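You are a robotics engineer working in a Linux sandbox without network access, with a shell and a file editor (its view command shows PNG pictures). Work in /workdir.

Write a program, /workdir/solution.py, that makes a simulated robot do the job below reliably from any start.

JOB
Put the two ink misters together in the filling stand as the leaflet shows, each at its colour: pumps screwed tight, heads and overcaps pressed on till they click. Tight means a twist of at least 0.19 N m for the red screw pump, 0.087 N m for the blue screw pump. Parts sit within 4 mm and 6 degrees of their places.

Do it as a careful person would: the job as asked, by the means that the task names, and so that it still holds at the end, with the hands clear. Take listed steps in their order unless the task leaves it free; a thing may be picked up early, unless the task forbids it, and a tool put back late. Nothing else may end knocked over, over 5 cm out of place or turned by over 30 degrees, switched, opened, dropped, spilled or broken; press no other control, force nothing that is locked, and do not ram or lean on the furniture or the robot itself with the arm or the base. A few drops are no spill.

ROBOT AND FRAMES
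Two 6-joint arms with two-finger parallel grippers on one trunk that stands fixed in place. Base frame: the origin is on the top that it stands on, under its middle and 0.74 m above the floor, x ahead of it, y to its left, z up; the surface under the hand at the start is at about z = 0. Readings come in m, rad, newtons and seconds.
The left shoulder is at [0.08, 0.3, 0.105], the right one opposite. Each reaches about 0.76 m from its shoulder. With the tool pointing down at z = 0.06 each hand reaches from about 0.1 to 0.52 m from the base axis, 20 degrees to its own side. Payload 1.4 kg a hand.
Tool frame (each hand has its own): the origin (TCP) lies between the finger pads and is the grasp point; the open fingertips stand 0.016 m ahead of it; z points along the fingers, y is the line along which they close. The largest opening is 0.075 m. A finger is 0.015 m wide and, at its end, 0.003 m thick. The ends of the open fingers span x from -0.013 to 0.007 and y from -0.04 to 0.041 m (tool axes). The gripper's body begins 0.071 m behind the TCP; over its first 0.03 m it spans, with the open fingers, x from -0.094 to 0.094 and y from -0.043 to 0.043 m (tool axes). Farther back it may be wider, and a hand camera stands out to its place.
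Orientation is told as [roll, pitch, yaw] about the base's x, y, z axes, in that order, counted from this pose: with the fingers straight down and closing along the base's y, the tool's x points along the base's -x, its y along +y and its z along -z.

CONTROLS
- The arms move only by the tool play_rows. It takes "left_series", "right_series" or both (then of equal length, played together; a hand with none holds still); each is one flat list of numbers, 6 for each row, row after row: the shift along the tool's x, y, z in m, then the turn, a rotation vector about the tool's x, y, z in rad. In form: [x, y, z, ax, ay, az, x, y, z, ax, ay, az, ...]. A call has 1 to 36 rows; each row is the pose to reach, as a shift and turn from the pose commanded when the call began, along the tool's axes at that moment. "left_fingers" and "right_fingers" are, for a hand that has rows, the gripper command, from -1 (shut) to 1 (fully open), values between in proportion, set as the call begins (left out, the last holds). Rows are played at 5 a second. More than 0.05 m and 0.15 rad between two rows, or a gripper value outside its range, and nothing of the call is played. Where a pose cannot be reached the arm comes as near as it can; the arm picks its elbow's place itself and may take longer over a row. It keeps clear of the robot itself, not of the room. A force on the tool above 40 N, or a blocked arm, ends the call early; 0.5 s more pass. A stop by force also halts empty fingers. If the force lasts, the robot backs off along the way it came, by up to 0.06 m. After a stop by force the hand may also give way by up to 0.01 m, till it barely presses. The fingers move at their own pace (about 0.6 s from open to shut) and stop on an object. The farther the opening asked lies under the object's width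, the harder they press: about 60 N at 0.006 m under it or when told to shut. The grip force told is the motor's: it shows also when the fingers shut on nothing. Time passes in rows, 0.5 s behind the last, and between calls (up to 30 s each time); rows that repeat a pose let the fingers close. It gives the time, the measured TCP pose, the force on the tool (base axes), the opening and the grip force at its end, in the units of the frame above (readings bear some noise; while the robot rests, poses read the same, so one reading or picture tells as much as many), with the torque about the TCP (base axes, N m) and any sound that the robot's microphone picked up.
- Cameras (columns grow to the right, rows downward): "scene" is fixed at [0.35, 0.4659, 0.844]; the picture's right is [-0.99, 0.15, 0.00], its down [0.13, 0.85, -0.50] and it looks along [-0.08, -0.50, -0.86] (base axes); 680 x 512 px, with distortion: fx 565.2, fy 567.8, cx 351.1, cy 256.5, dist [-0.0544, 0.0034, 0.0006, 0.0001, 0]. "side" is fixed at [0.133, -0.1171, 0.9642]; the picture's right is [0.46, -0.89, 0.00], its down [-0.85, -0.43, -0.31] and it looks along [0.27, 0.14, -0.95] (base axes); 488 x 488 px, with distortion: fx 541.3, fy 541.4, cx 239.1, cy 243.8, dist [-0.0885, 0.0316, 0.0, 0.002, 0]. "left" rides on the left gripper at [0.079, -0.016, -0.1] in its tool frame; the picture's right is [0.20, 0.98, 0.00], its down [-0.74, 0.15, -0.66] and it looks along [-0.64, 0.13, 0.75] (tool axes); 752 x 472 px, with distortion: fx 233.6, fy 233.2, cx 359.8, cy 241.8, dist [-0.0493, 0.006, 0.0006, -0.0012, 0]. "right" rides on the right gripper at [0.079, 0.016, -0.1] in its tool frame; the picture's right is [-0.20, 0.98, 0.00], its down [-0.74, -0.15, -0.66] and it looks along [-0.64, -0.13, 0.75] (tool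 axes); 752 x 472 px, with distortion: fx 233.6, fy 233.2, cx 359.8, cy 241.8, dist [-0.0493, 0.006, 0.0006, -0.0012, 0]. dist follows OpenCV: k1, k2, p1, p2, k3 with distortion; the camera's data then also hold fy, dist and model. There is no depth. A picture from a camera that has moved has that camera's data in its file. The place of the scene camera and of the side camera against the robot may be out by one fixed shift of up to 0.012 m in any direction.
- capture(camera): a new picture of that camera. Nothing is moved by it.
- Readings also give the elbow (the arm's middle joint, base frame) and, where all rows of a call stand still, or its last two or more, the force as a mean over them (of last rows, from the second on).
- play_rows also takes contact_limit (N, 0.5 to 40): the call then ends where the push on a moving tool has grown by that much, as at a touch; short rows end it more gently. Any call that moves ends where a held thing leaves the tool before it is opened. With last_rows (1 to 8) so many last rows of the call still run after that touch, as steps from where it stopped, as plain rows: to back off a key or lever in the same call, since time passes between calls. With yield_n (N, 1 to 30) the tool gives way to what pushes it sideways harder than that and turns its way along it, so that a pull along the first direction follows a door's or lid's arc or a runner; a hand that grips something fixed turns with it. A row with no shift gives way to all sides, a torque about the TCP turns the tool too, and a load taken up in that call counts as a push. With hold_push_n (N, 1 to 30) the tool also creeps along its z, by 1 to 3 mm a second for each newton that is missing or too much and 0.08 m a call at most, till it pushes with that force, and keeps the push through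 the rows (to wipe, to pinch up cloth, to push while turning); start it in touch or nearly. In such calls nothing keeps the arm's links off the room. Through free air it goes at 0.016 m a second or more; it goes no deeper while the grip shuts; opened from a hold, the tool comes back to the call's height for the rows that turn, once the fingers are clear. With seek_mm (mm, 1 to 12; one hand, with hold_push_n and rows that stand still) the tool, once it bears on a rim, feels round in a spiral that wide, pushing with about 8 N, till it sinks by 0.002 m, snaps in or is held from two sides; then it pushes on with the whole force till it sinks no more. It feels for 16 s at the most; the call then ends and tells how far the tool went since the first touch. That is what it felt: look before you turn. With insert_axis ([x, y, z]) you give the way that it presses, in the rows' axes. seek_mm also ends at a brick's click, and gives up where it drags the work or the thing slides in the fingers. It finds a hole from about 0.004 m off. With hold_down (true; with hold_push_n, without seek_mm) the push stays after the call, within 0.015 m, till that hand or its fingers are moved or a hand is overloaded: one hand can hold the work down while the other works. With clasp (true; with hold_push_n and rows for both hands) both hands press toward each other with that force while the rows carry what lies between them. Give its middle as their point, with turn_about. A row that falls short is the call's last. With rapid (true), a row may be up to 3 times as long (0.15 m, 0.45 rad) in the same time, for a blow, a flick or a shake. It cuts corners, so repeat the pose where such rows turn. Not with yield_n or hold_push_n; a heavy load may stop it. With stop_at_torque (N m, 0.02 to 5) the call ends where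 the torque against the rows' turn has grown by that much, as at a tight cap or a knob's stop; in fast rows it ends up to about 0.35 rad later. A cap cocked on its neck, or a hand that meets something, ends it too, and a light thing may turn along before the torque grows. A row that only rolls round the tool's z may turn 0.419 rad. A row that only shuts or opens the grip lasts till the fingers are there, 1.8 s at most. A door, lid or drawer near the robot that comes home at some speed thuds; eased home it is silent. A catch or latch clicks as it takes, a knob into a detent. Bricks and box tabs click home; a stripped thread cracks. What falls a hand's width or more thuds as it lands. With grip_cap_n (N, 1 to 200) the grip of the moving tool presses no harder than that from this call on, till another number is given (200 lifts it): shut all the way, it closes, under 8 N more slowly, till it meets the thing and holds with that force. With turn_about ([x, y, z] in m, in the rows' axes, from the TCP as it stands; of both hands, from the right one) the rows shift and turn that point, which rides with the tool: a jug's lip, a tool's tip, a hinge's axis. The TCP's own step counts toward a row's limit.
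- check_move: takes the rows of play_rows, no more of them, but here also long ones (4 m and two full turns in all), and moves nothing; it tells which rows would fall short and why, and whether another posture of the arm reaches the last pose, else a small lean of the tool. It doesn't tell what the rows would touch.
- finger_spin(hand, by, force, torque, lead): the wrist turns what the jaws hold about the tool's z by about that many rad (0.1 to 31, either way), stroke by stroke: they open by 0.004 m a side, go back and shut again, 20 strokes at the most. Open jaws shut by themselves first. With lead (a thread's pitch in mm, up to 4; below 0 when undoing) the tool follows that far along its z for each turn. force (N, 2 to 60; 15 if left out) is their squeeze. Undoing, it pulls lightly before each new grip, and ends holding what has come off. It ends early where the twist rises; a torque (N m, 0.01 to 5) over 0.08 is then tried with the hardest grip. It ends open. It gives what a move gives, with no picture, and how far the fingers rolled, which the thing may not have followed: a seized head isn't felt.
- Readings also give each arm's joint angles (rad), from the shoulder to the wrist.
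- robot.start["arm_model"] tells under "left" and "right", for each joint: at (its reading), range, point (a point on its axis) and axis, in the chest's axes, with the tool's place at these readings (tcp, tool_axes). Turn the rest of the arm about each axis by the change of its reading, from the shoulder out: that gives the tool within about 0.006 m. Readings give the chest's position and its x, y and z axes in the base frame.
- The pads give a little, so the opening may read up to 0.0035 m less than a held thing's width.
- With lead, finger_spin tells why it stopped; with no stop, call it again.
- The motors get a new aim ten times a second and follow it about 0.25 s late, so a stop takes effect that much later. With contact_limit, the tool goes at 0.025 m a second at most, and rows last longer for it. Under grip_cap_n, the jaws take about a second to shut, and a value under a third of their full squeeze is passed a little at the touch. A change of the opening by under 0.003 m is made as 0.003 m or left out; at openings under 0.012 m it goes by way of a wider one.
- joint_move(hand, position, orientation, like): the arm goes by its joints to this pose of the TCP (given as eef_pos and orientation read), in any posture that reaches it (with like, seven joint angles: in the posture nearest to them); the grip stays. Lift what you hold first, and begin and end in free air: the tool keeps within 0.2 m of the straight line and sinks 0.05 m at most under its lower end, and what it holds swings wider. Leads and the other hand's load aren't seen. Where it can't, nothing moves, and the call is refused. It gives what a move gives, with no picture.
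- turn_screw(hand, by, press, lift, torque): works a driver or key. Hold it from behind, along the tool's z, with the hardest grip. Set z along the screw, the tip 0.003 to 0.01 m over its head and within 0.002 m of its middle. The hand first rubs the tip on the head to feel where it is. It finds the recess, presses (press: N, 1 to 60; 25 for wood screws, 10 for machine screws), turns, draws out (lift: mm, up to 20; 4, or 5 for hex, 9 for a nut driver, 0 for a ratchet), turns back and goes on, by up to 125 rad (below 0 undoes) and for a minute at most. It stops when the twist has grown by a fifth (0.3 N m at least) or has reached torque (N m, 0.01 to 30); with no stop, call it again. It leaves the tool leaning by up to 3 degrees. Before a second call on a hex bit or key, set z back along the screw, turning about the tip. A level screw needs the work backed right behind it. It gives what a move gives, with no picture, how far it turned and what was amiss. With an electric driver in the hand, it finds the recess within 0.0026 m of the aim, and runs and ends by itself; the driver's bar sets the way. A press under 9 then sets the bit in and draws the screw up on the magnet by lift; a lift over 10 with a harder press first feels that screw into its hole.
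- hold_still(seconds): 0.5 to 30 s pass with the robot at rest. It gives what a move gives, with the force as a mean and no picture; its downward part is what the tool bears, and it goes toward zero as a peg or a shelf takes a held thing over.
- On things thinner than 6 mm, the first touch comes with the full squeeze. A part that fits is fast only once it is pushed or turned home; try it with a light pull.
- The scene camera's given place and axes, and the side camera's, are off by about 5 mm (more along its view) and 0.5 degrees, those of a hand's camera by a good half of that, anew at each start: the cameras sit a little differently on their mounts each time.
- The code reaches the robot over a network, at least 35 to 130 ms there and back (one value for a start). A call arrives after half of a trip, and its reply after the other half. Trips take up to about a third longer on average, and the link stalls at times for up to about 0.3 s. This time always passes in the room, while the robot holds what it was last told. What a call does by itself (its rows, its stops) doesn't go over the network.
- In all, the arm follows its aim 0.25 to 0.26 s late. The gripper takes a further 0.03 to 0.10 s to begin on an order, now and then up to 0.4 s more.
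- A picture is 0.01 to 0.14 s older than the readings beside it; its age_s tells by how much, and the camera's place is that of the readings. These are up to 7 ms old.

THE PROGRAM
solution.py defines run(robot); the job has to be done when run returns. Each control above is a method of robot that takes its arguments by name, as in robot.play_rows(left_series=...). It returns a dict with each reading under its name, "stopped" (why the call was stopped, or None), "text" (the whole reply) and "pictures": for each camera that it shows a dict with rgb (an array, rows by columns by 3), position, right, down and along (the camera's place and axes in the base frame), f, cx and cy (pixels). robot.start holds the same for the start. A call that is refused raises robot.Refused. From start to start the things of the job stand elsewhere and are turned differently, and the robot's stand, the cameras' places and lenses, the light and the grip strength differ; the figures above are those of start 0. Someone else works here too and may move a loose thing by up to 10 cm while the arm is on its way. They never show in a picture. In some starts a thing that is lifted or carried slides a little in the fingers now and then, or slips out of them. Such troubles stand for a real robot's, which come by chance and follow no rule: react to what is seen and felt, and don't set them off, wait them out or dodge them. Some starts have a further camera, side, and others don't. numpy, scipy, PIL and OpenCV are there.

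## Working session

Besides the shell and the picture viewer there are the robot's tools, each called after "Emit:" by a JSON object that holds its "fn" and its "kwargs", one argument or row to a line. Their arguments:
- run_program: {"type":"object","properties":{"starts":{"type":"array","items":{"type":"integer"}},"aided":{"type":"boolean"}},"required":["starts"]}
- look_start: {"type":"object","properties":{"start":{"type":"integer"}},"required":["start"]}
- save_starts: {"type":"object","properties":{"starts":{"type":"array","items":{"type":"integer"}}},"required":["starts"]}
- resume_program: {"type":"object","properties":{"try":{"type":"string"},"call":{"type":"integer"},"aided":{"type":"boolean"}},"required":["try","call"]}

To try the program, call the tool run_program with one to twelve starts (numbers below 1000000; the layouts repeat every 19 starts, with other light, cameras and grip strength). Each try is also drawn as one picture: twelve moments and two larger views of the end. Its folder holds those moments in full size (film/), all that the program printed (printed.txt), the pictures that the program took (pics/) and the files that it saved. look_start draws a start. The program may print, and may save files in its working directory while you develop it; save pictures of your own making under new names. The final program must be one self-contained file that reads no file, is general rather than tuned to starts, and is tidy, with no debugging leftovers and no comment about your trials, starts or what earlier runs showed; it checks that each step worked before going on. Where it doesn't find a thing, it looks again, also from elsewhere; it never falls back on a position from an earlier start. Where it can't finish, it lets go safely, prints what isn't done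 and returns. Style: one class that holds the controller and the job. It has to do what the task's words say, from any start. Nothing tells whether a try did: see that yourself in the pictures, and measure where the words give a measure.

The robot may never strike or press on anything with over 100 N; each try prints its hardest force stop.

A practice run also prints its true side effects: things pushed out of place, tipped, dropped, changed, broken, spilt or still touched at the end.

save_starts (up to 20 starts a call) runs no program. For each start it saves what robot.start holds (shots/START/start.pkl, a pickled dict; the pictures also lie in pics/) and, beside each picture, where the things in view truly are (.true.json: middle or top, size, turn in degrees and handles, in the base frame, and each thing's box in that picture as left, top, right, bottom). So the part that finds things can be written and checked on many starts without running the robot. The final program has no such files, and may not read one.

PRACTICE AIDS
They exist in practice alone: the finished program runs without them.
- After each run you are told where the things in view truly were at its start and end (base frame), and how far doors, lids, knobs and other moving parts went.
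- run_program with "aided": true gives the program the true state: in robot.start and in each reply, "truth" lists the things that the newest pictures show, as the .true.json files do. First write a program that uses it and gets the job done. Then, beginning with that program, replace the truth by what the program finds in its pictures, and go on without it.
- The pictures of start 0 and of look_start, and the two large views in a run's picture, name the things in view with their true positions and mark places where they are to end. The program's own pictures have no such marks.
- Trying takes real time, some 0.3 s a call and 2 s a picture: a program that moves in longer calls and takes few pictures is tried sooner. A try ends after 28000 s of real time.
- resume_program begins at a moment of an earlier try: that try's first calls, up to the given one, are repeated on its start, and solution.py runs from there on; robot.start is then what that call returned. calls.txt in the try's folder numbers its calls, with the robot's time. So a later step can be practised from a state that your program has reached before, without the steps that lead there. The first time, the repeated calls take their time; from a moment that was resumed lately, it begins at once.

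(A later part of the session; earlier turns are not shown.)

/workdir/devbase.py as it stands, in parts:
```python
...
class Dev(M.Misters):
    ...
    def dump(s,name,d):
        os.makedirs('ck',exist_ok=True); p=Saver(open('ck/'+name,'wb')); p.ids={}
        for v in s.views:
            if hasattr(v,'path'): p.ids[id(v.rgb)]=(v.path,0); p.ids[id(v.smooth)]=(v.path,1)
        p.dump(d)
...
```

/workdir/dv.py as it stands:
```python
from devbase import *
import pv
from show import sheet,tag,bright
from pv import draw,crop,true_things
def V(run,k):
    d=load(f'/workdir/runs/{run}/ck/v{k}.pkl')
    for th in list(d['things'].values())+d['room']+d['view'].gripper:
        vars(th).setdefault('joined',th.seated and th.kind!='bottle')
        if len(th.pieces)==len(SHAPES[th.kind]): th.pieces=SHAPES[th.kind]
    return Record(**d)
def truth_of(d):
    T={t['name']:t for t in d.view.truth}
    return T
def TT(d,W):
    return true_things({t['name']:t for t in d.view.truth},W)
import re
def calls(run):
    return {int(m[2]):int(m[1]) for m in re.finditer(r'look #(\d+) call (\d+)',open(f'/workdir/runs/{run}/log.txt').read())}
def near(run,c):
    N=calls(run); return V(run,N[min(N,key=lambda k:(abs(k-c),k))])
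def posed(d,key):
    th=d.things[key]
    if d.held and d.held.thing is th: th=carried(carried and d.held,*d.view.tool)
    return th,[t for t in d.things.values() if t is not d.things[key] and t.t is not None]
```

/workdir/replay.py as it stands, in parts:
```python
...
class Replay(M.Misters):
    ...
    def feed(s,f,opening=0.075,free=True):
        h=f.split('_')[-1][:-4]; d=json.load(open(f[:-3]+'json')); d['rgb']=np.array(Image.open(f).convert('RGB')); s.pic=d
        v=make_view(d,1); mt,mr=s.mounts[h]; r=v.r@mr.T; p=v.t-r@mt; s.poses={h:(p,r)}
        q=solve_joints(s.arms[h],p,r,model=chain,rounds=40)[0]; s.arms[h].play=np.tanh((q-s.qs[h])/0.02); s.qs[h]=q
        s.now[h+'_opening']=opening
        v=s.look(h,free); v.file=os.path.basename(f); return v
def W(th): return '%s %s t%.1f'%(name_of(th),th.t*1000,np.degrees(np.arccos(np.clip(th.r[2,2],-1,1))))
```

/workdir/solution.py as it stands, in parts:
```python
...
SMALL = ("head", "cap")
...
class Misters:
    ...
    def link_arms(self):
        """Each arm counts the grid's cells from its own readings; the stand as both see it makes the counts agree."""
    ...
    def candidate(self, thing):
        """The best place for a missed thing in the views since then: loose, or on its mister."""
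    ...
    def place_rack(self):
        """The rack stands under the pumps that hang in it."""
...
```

View /workdir/view/a.png

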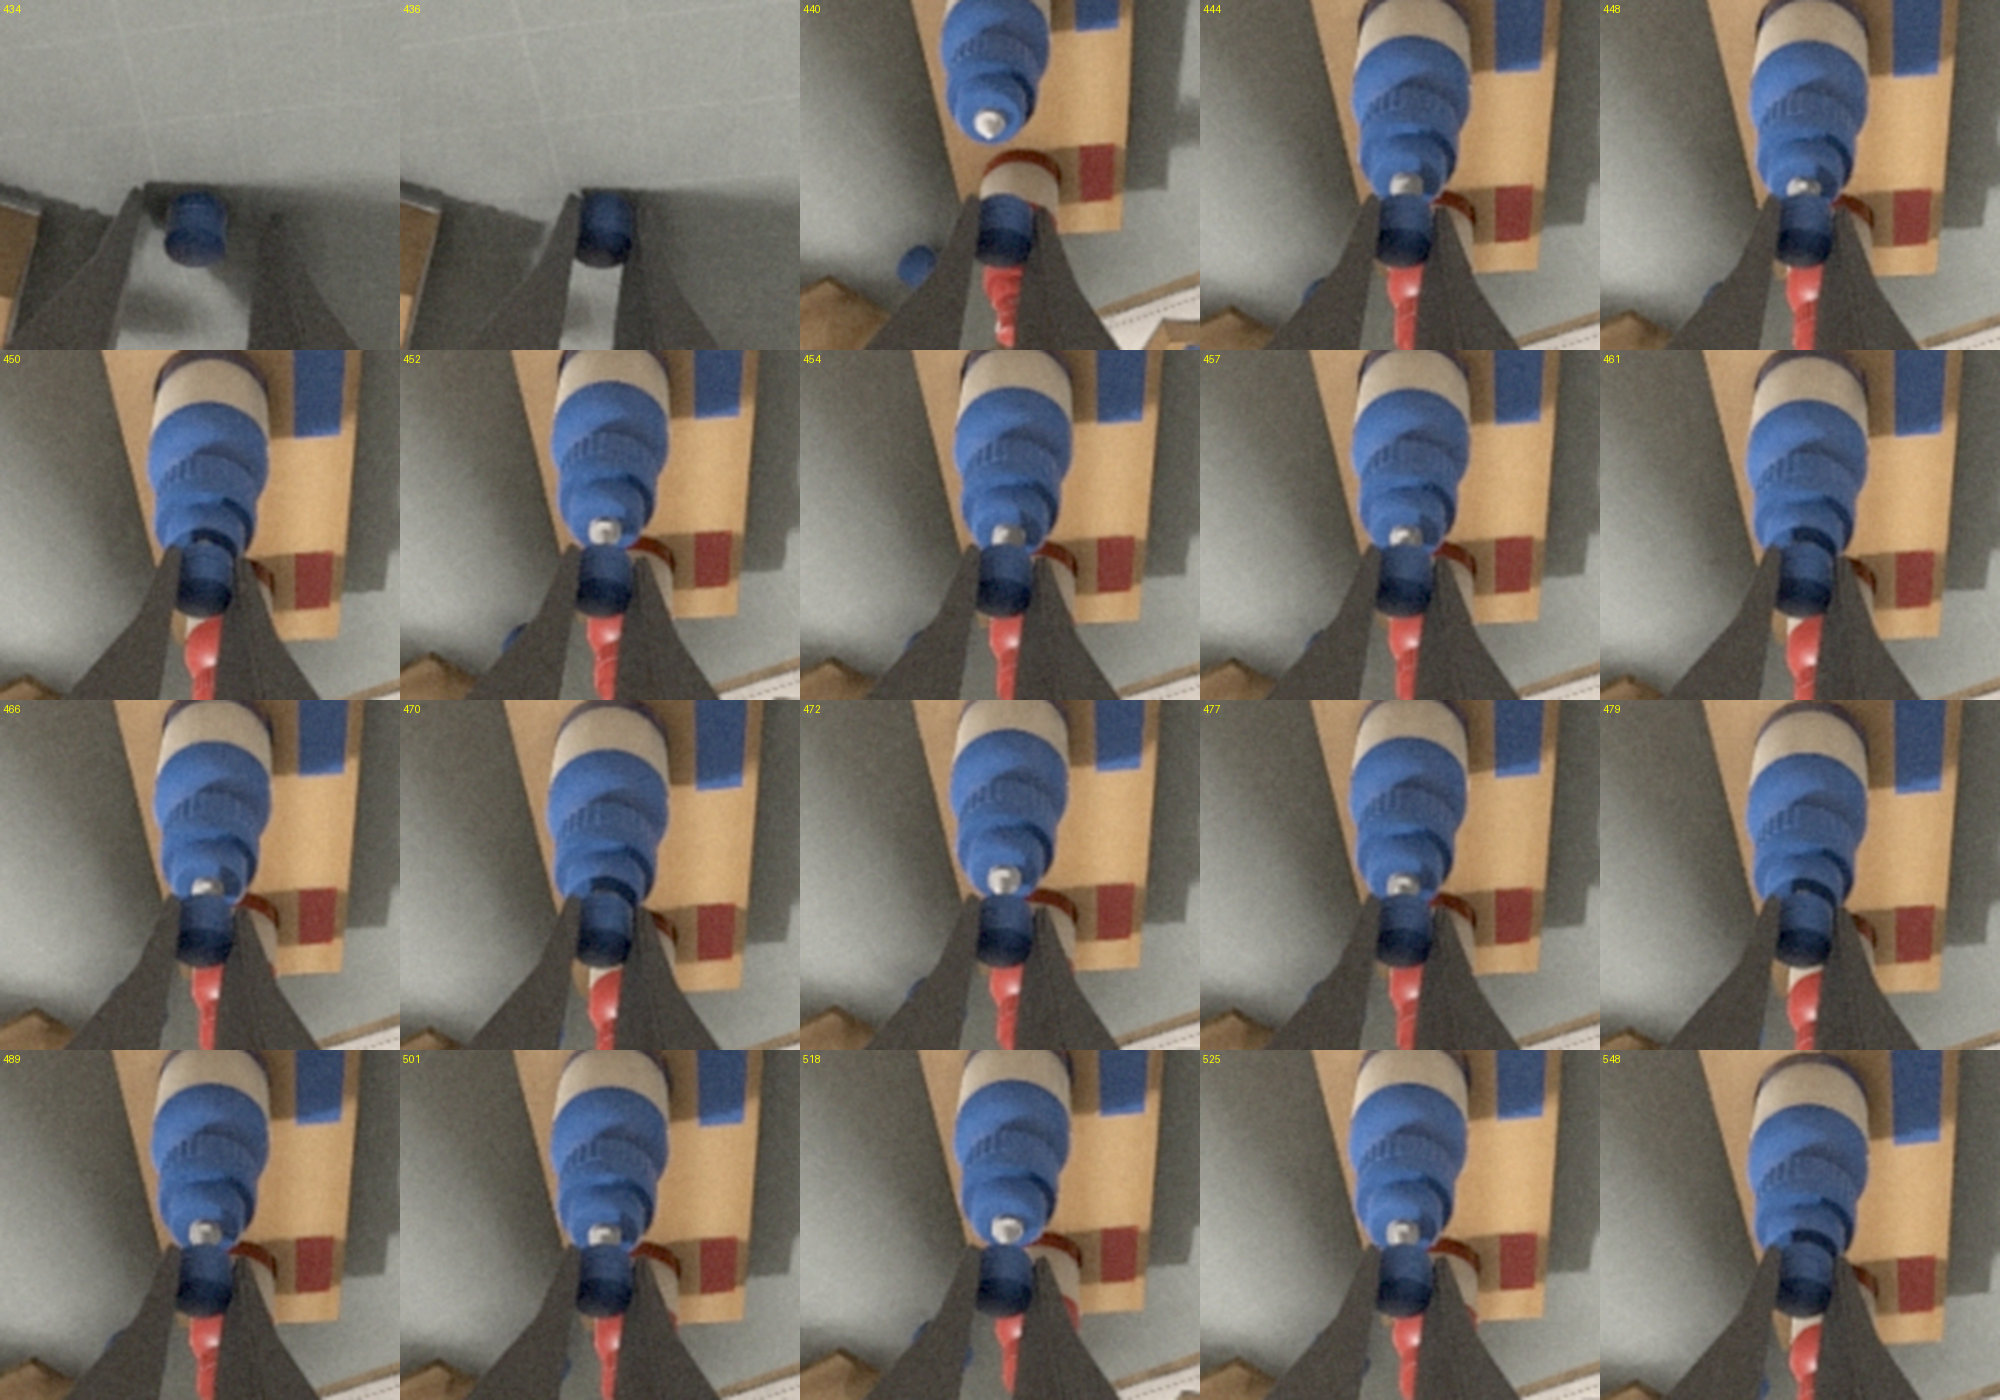

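Emit:
{"fn": "save_starts", "kwargs": {
  "starts": [81,82,85,80]
}}

```text
shots/81: start.pkl, pics/000_scene.true.json, pics/000_right.true.json, pics/000_left.true.json, pics/000_side.true.json
shots/82: start.pkl, pics/000_scene.true.json, pics/000_right.true.json, pics/000_left.true.json, pics/000_side.true.json
shots/85: start.pkl, pics/000_scene.true.json, pics/000_right.true.json, pics/000_left.true.json, pics/000_side.true.json
shots/80: start.pkl, pics/000_scene.true.json, pics/000_right.true.json, pics/000_left.true.json, pics/000_side.true.json
```

```bash
cd /workdir && cat > pmap.py <<'E'
import glob,os,sys
def pmap(run):
    caps=[int(l.split()[0]) for l in open(f'/workdir/runs/{run}/calls.txt') if 'capture' in l]
    pics=sorted(int(os.path.basename(f)[:-4].split('_')[0]) for f in glob.glob(f'/workdir/runs/{run}/pics/*.png') if not os.path.basename(f).startswith('000'))
    return dict(zip(pics,caps))
if __name__=='__main__':
    m=pmap(sys.argv[1]); print({k:m[k] for k in m if int(sys.argv[2])<=k<=int(sys.argv[3])})
E
python3 pmap.py 094_start81 420 550; cat > /tmp/probe2.py <<'E'
def run(robot):
    s=robot.start
    r=robot.capture(camera='left')
    print({k:s[k] for k in s if k.startswith('left_e') or k.startswith('left_o') or k.startswith('left_f') or k=='time_s'})
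    for t in r.get('truth',[]):
        if 'blue' in t['name'] and 'cap' not in t['name']: print(t['name'],t['centre'],t['tilt'],t['foot_top_z'])
E
cp /tmp/probe2.py solution.py
```

```text
{423: 371, 426: 374, 430: 378, 432: 380, 434: 382, 436: 384, 440: 387, 444: 391, 448: 395, 450: 397, 452: 399, 454: 401, 457: 403, 459: 405, 461: 407, 463: 409, 466: 412, 468: 414, 470: 416, 472: 418, 477: 422, 479: 424, 481: 426, 483: 428, 485: 430, 487: 432, 489: 434, 491: 436, 493: 438, 497: 442, 501: 446, 504: 448, 506: 450, 508: 452, 510: 454, 512: 456, 514: 458, 516: 460, 518: 462, 521: 465, 523: 467, 525: 469, 530: 473, 532: 475, 534: 477, 538: 481, 540: 483, 542: 485, 546: 489, 548: 491}
```

Emit:
{"fn": "resume_program", "kwargs": {
  "try": "094_start81",
  "call": 397,
  "aided": true
}}

```text
start 81: the program ran to its end; ended at 1070 s after 1 calls; force stops 0; side effects: mister blue head is still touched; picture: runs/096_start81/film.png
truly, at the start (base frame, m): filling stand middle [0.327, 0.043, 0.023], turned 150.0 degrees; red spray bottle middle [0.308, 0.205, 0.051], turned -89.0 degrees; blue spray bottle middle [0.446, 0.169, 0.051], turned -132.0 degrees; red screw pump middle [0.41, -0.266, 0.066], turned -85.0 degrees; red spray head middle [0.374, -0.13, 0.015], turned -52.0 degrees; red overcap middle [0.355, 0.173, 0.021], turned -1.0 degrees; blue screw pump middle [0.413, -0.197, 0.066], turned -90.0 degrees; blue spray head middle [0.28, 0.157, 0.015], turned 14.0 degrees; blue overcap middle [0.405, -0.09, 0.021], turned 176.0 degrees; pump rack middle [0.413, -0.23, 0.045], turned -90.0 degrees; mister project board middle [0.343, 0.01, 0.004], turned -90.0 degrees; mister leaflet middle [0.628, 0.012, 0.133], turned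 -91.0 degrees
truly, at the end (base frame, m): filling stand middle [0.327, 0.043, 0.023], turned 150.0 degrees; red spray bottle middle [0.362, 0.012, 0.055], turned 119.0 degrees; blue spray bottle middle [0.285, 0.058, 0.055], turned 17.0 degrees; red screw pump middle [0.362, 0.012, 0.072], turned -172.0 degrees; red spray head middle [0.362, 0.012, 0.121], turned -51.0 degrees; red overcap middle [0.355, 0.173, 0.021], turned -1.0 degrees; blue screw pump middle [0.286, 0.058, 0.072], turned 131.0 degrees; blue spray head middle [0.286, 0.057, 0.122], turned -14.0 degrees; blue overcap middle [0.405, -0.09, 0.021], turned 176.0 degrees; mister project board middle [0.343, 0.01, 0.004], turned -90.0 degrees; pump rack middle [0.413, -0.23, 0.045], turned -90.0 degrees; mister leaflet middle [0.628, 0.012, 0.133], turned -91.0 degrees
{'time_s': 1069.9, 'left_eef_pos': [0.2808, 0.0552, 0.1336], 'left_orientation': [-0.044, -0.188, -0.856], 'left_force': [-1.7, 2.0, 4.3], 'left_opening': 0.0132, 'left_elbow': [0.112, 0.244, 0.3629]}
blue spray bottle [0.285, 0.058, 0.055] 0 [0.012, 0.098]
blue screw pump [0.286, 0.058, 0.072] 1 [0.026, 0.119]
blue spray head [0.286, 0.057, 0.122] 0 [0.115, 0.128]
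```

Emit:
{"fn": "resume_program", "kwargs": {
  "try": "094_start81",
  "call": 491,
  "aided": true
}}

```text
start 81: the program ran to its end; ended at 1331 s after 1 calls; force stops 0; side effects: mister blue head is still touched; picture: runs/097_start81/film.png
truly, at the start (base frame, m): filling stand middle [0.327, 0.043, 0.023], turned 150.0 degrees; red spray bottle middle [0.308, 0.205, 0.051], turned -89.0 degrees; blue spray bottle middle [0.446, 0.169, 0.051], turned -132.0 degrees; red screw pump middle [0.41, -0.266, 0.066], turned -85.0 degrees; red spray head middle [0.374, -0.13, 0.015], turned -52.0 degrees; red overcap middle [0.355, 0.173, 0.021], turned -1.0 degrees; blue screw pump middle [0.413, -0.197, 0.066], turned -90.0 degrees; blue spray head middle [0.28, 0.157, 0.015], turned 14.0 degrees; blue overcap middle [0.405, -0.09, 0.021], turned 176.0 degrees; pump rack middle [0.413, -0.23, 0.045], turned -90.0 degrees; mister project board middle [0.343, 0.01, 0.004], turned -90.0 degrees; mister leaflet middle [0.628, 0.012, 0.133], turned -91.0 degrees
truly, at the end (base frame, m): filling stand middle [0.327, 0.043, 0.023], turned 150.0 degrees; red spray bottle middle [0.362, 0.012, 0.055], turned 119.0 degrees; blue spray bottle middle [0.284, 0.059, 0.055], turned 17.0 degrees; red screw pump middle [0.362, 0.012, 0.072], turned -172.0 degrees; red spray head middle [0.362, 0.012, 0.121], turned -51.0 degrees; red overcap middle [0.355, 0.173, 0.021], turned -1.0 degrees; blue screw pump middle [0.284, 0.059, 0.072], turned 132.0 degrees; blue spray head middle [0.283, 0.059, 0.122], turned -16.0 degrees; blue overcap middle [0.405, -0.09, 0.021], turned 176.0 degrees; mister project board middle [0.343, 0.01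, 0.004], turned -90.0 degrees; pump rack middle [0.413, -0.23, 0.045], turned -90.0 degrees; mister leaflet middle [0.628, 0.012, 0.133], turned -91.0 degrees
{'time_s': 1330.8, 'left_eef_pos': [0.2793, 0.0577, 0.1336], 'left_orientation': [-0.044, -0.188, -0.875], 'left_force': [-1.1, 0.9, 4.0], 'left_opening': 0.0132, 'left_elbow': [0.111, 0.246, 0.3629]}
blue spray bottle [0.284, 0.059, 0.055] 0 [0.012, 0.098]
blue screw pump [0.284, 0.059, 0.072] 0 [0.026, 0.119]
blue spray head [0.283, 0.059, 0.122] 0 [0.115, 0.128]
```

```bash
cd /workdir && cp cand_v94.py solution.py; md5sum solution.py; cat > /tmp/x.py <<'E'
from replay import *
s=Replay('094_start81',81)
F={int(os.path.basename(f)[:3]):f for f in s.files}
ks=sorted(F)
for k in ks[:16]: s.feed(F[k])
print('link1',s.link_arms())
print('errors R',s.arms['right'].errors[:6]*1000,'L',s.arms['left'].errors[:6]*1000)
for key,th in list(s.things.items()):
    fit=s.candidate(th)
    print(key,W(fit) if fit else None, fit and (round(fit.support,2),fit.crossed, round(np.degrees(np.arctan2(fit.r[1,0],fit.r[0,0]))), np.round(fit.r[:,2],2)))
    if fit and fit.support>0.64:
        th.t,th.r,th.since,th.missed=fit.t,fit.r,th.missed,None
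        th.facing=th.kind not in SMALL
        if th.kind=='pump': s.place_rack()
del s.robot; del s.pic
pickle.dump(vars(s),open('/tmp/r81.pkl','wb'))
E
time sh py /tmp/x.py
```

```text
4e3f14feb5faf434c4dd7229d679387c  solution.py
link1 True
errors R [ 4.36  7.97  0.56 -3.99 -8.81 -9.18] L [11.72  7.14 -1.5  -1.38 -7.91 -3.87]
('stand', None) stand [334.19  53.03   7.99] t0.0 (np.float64(0.91), True, 151, array([-0.,  0.,  1.]))
('bottle', 'red') red bottle [314.77 215.34   8.04] t0.0 (np.float64(0.82), True, 0, array([ 0., -0.,  1.]))
('bottle', 'blue') blue bottle [452.93 179.14   8.01] t0.0 (np.float64(0.93), True, 0, array([ 0., -0.,  1.]))
('pump', 'red') red pump [ 417.88 -255.48   82.02] t0.0 (np.float64(0.9), True, 0, array([0., 0., 1.]))
('pump', 'blue') blue pump [ 420.24 -186.81   82.01] t0.0 (np.float64(0.89), True, 0, array([ 0., -0.,  1.]))
('head', 'red') red head [ 381.03 -120.1     8.  ] t0.0 (np.float64(0.93), True, 0, array([-0.,  0.,  1.]))
('head', 'blue') blue head [287.18 166.76   8.  ] t0.0 (np.float64(0.94), True, 0, array([-0.,  0.,  1.]))
('cap', 'red') red cap [346.51 183.01  21.  ] t90.0 (np.float64(0.95), True, -136, array([ 1.  ,  0.01, -0.  ]))
('cap', 'blue') blue cap [428.04 -80.37  21.  ] t90.0 (np.float64(0.94), True, 17, array([-1.  ,  0.08, -0.  ]))
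real	0m29.149s
user	0m26.259s
sys	0m0.517s
```

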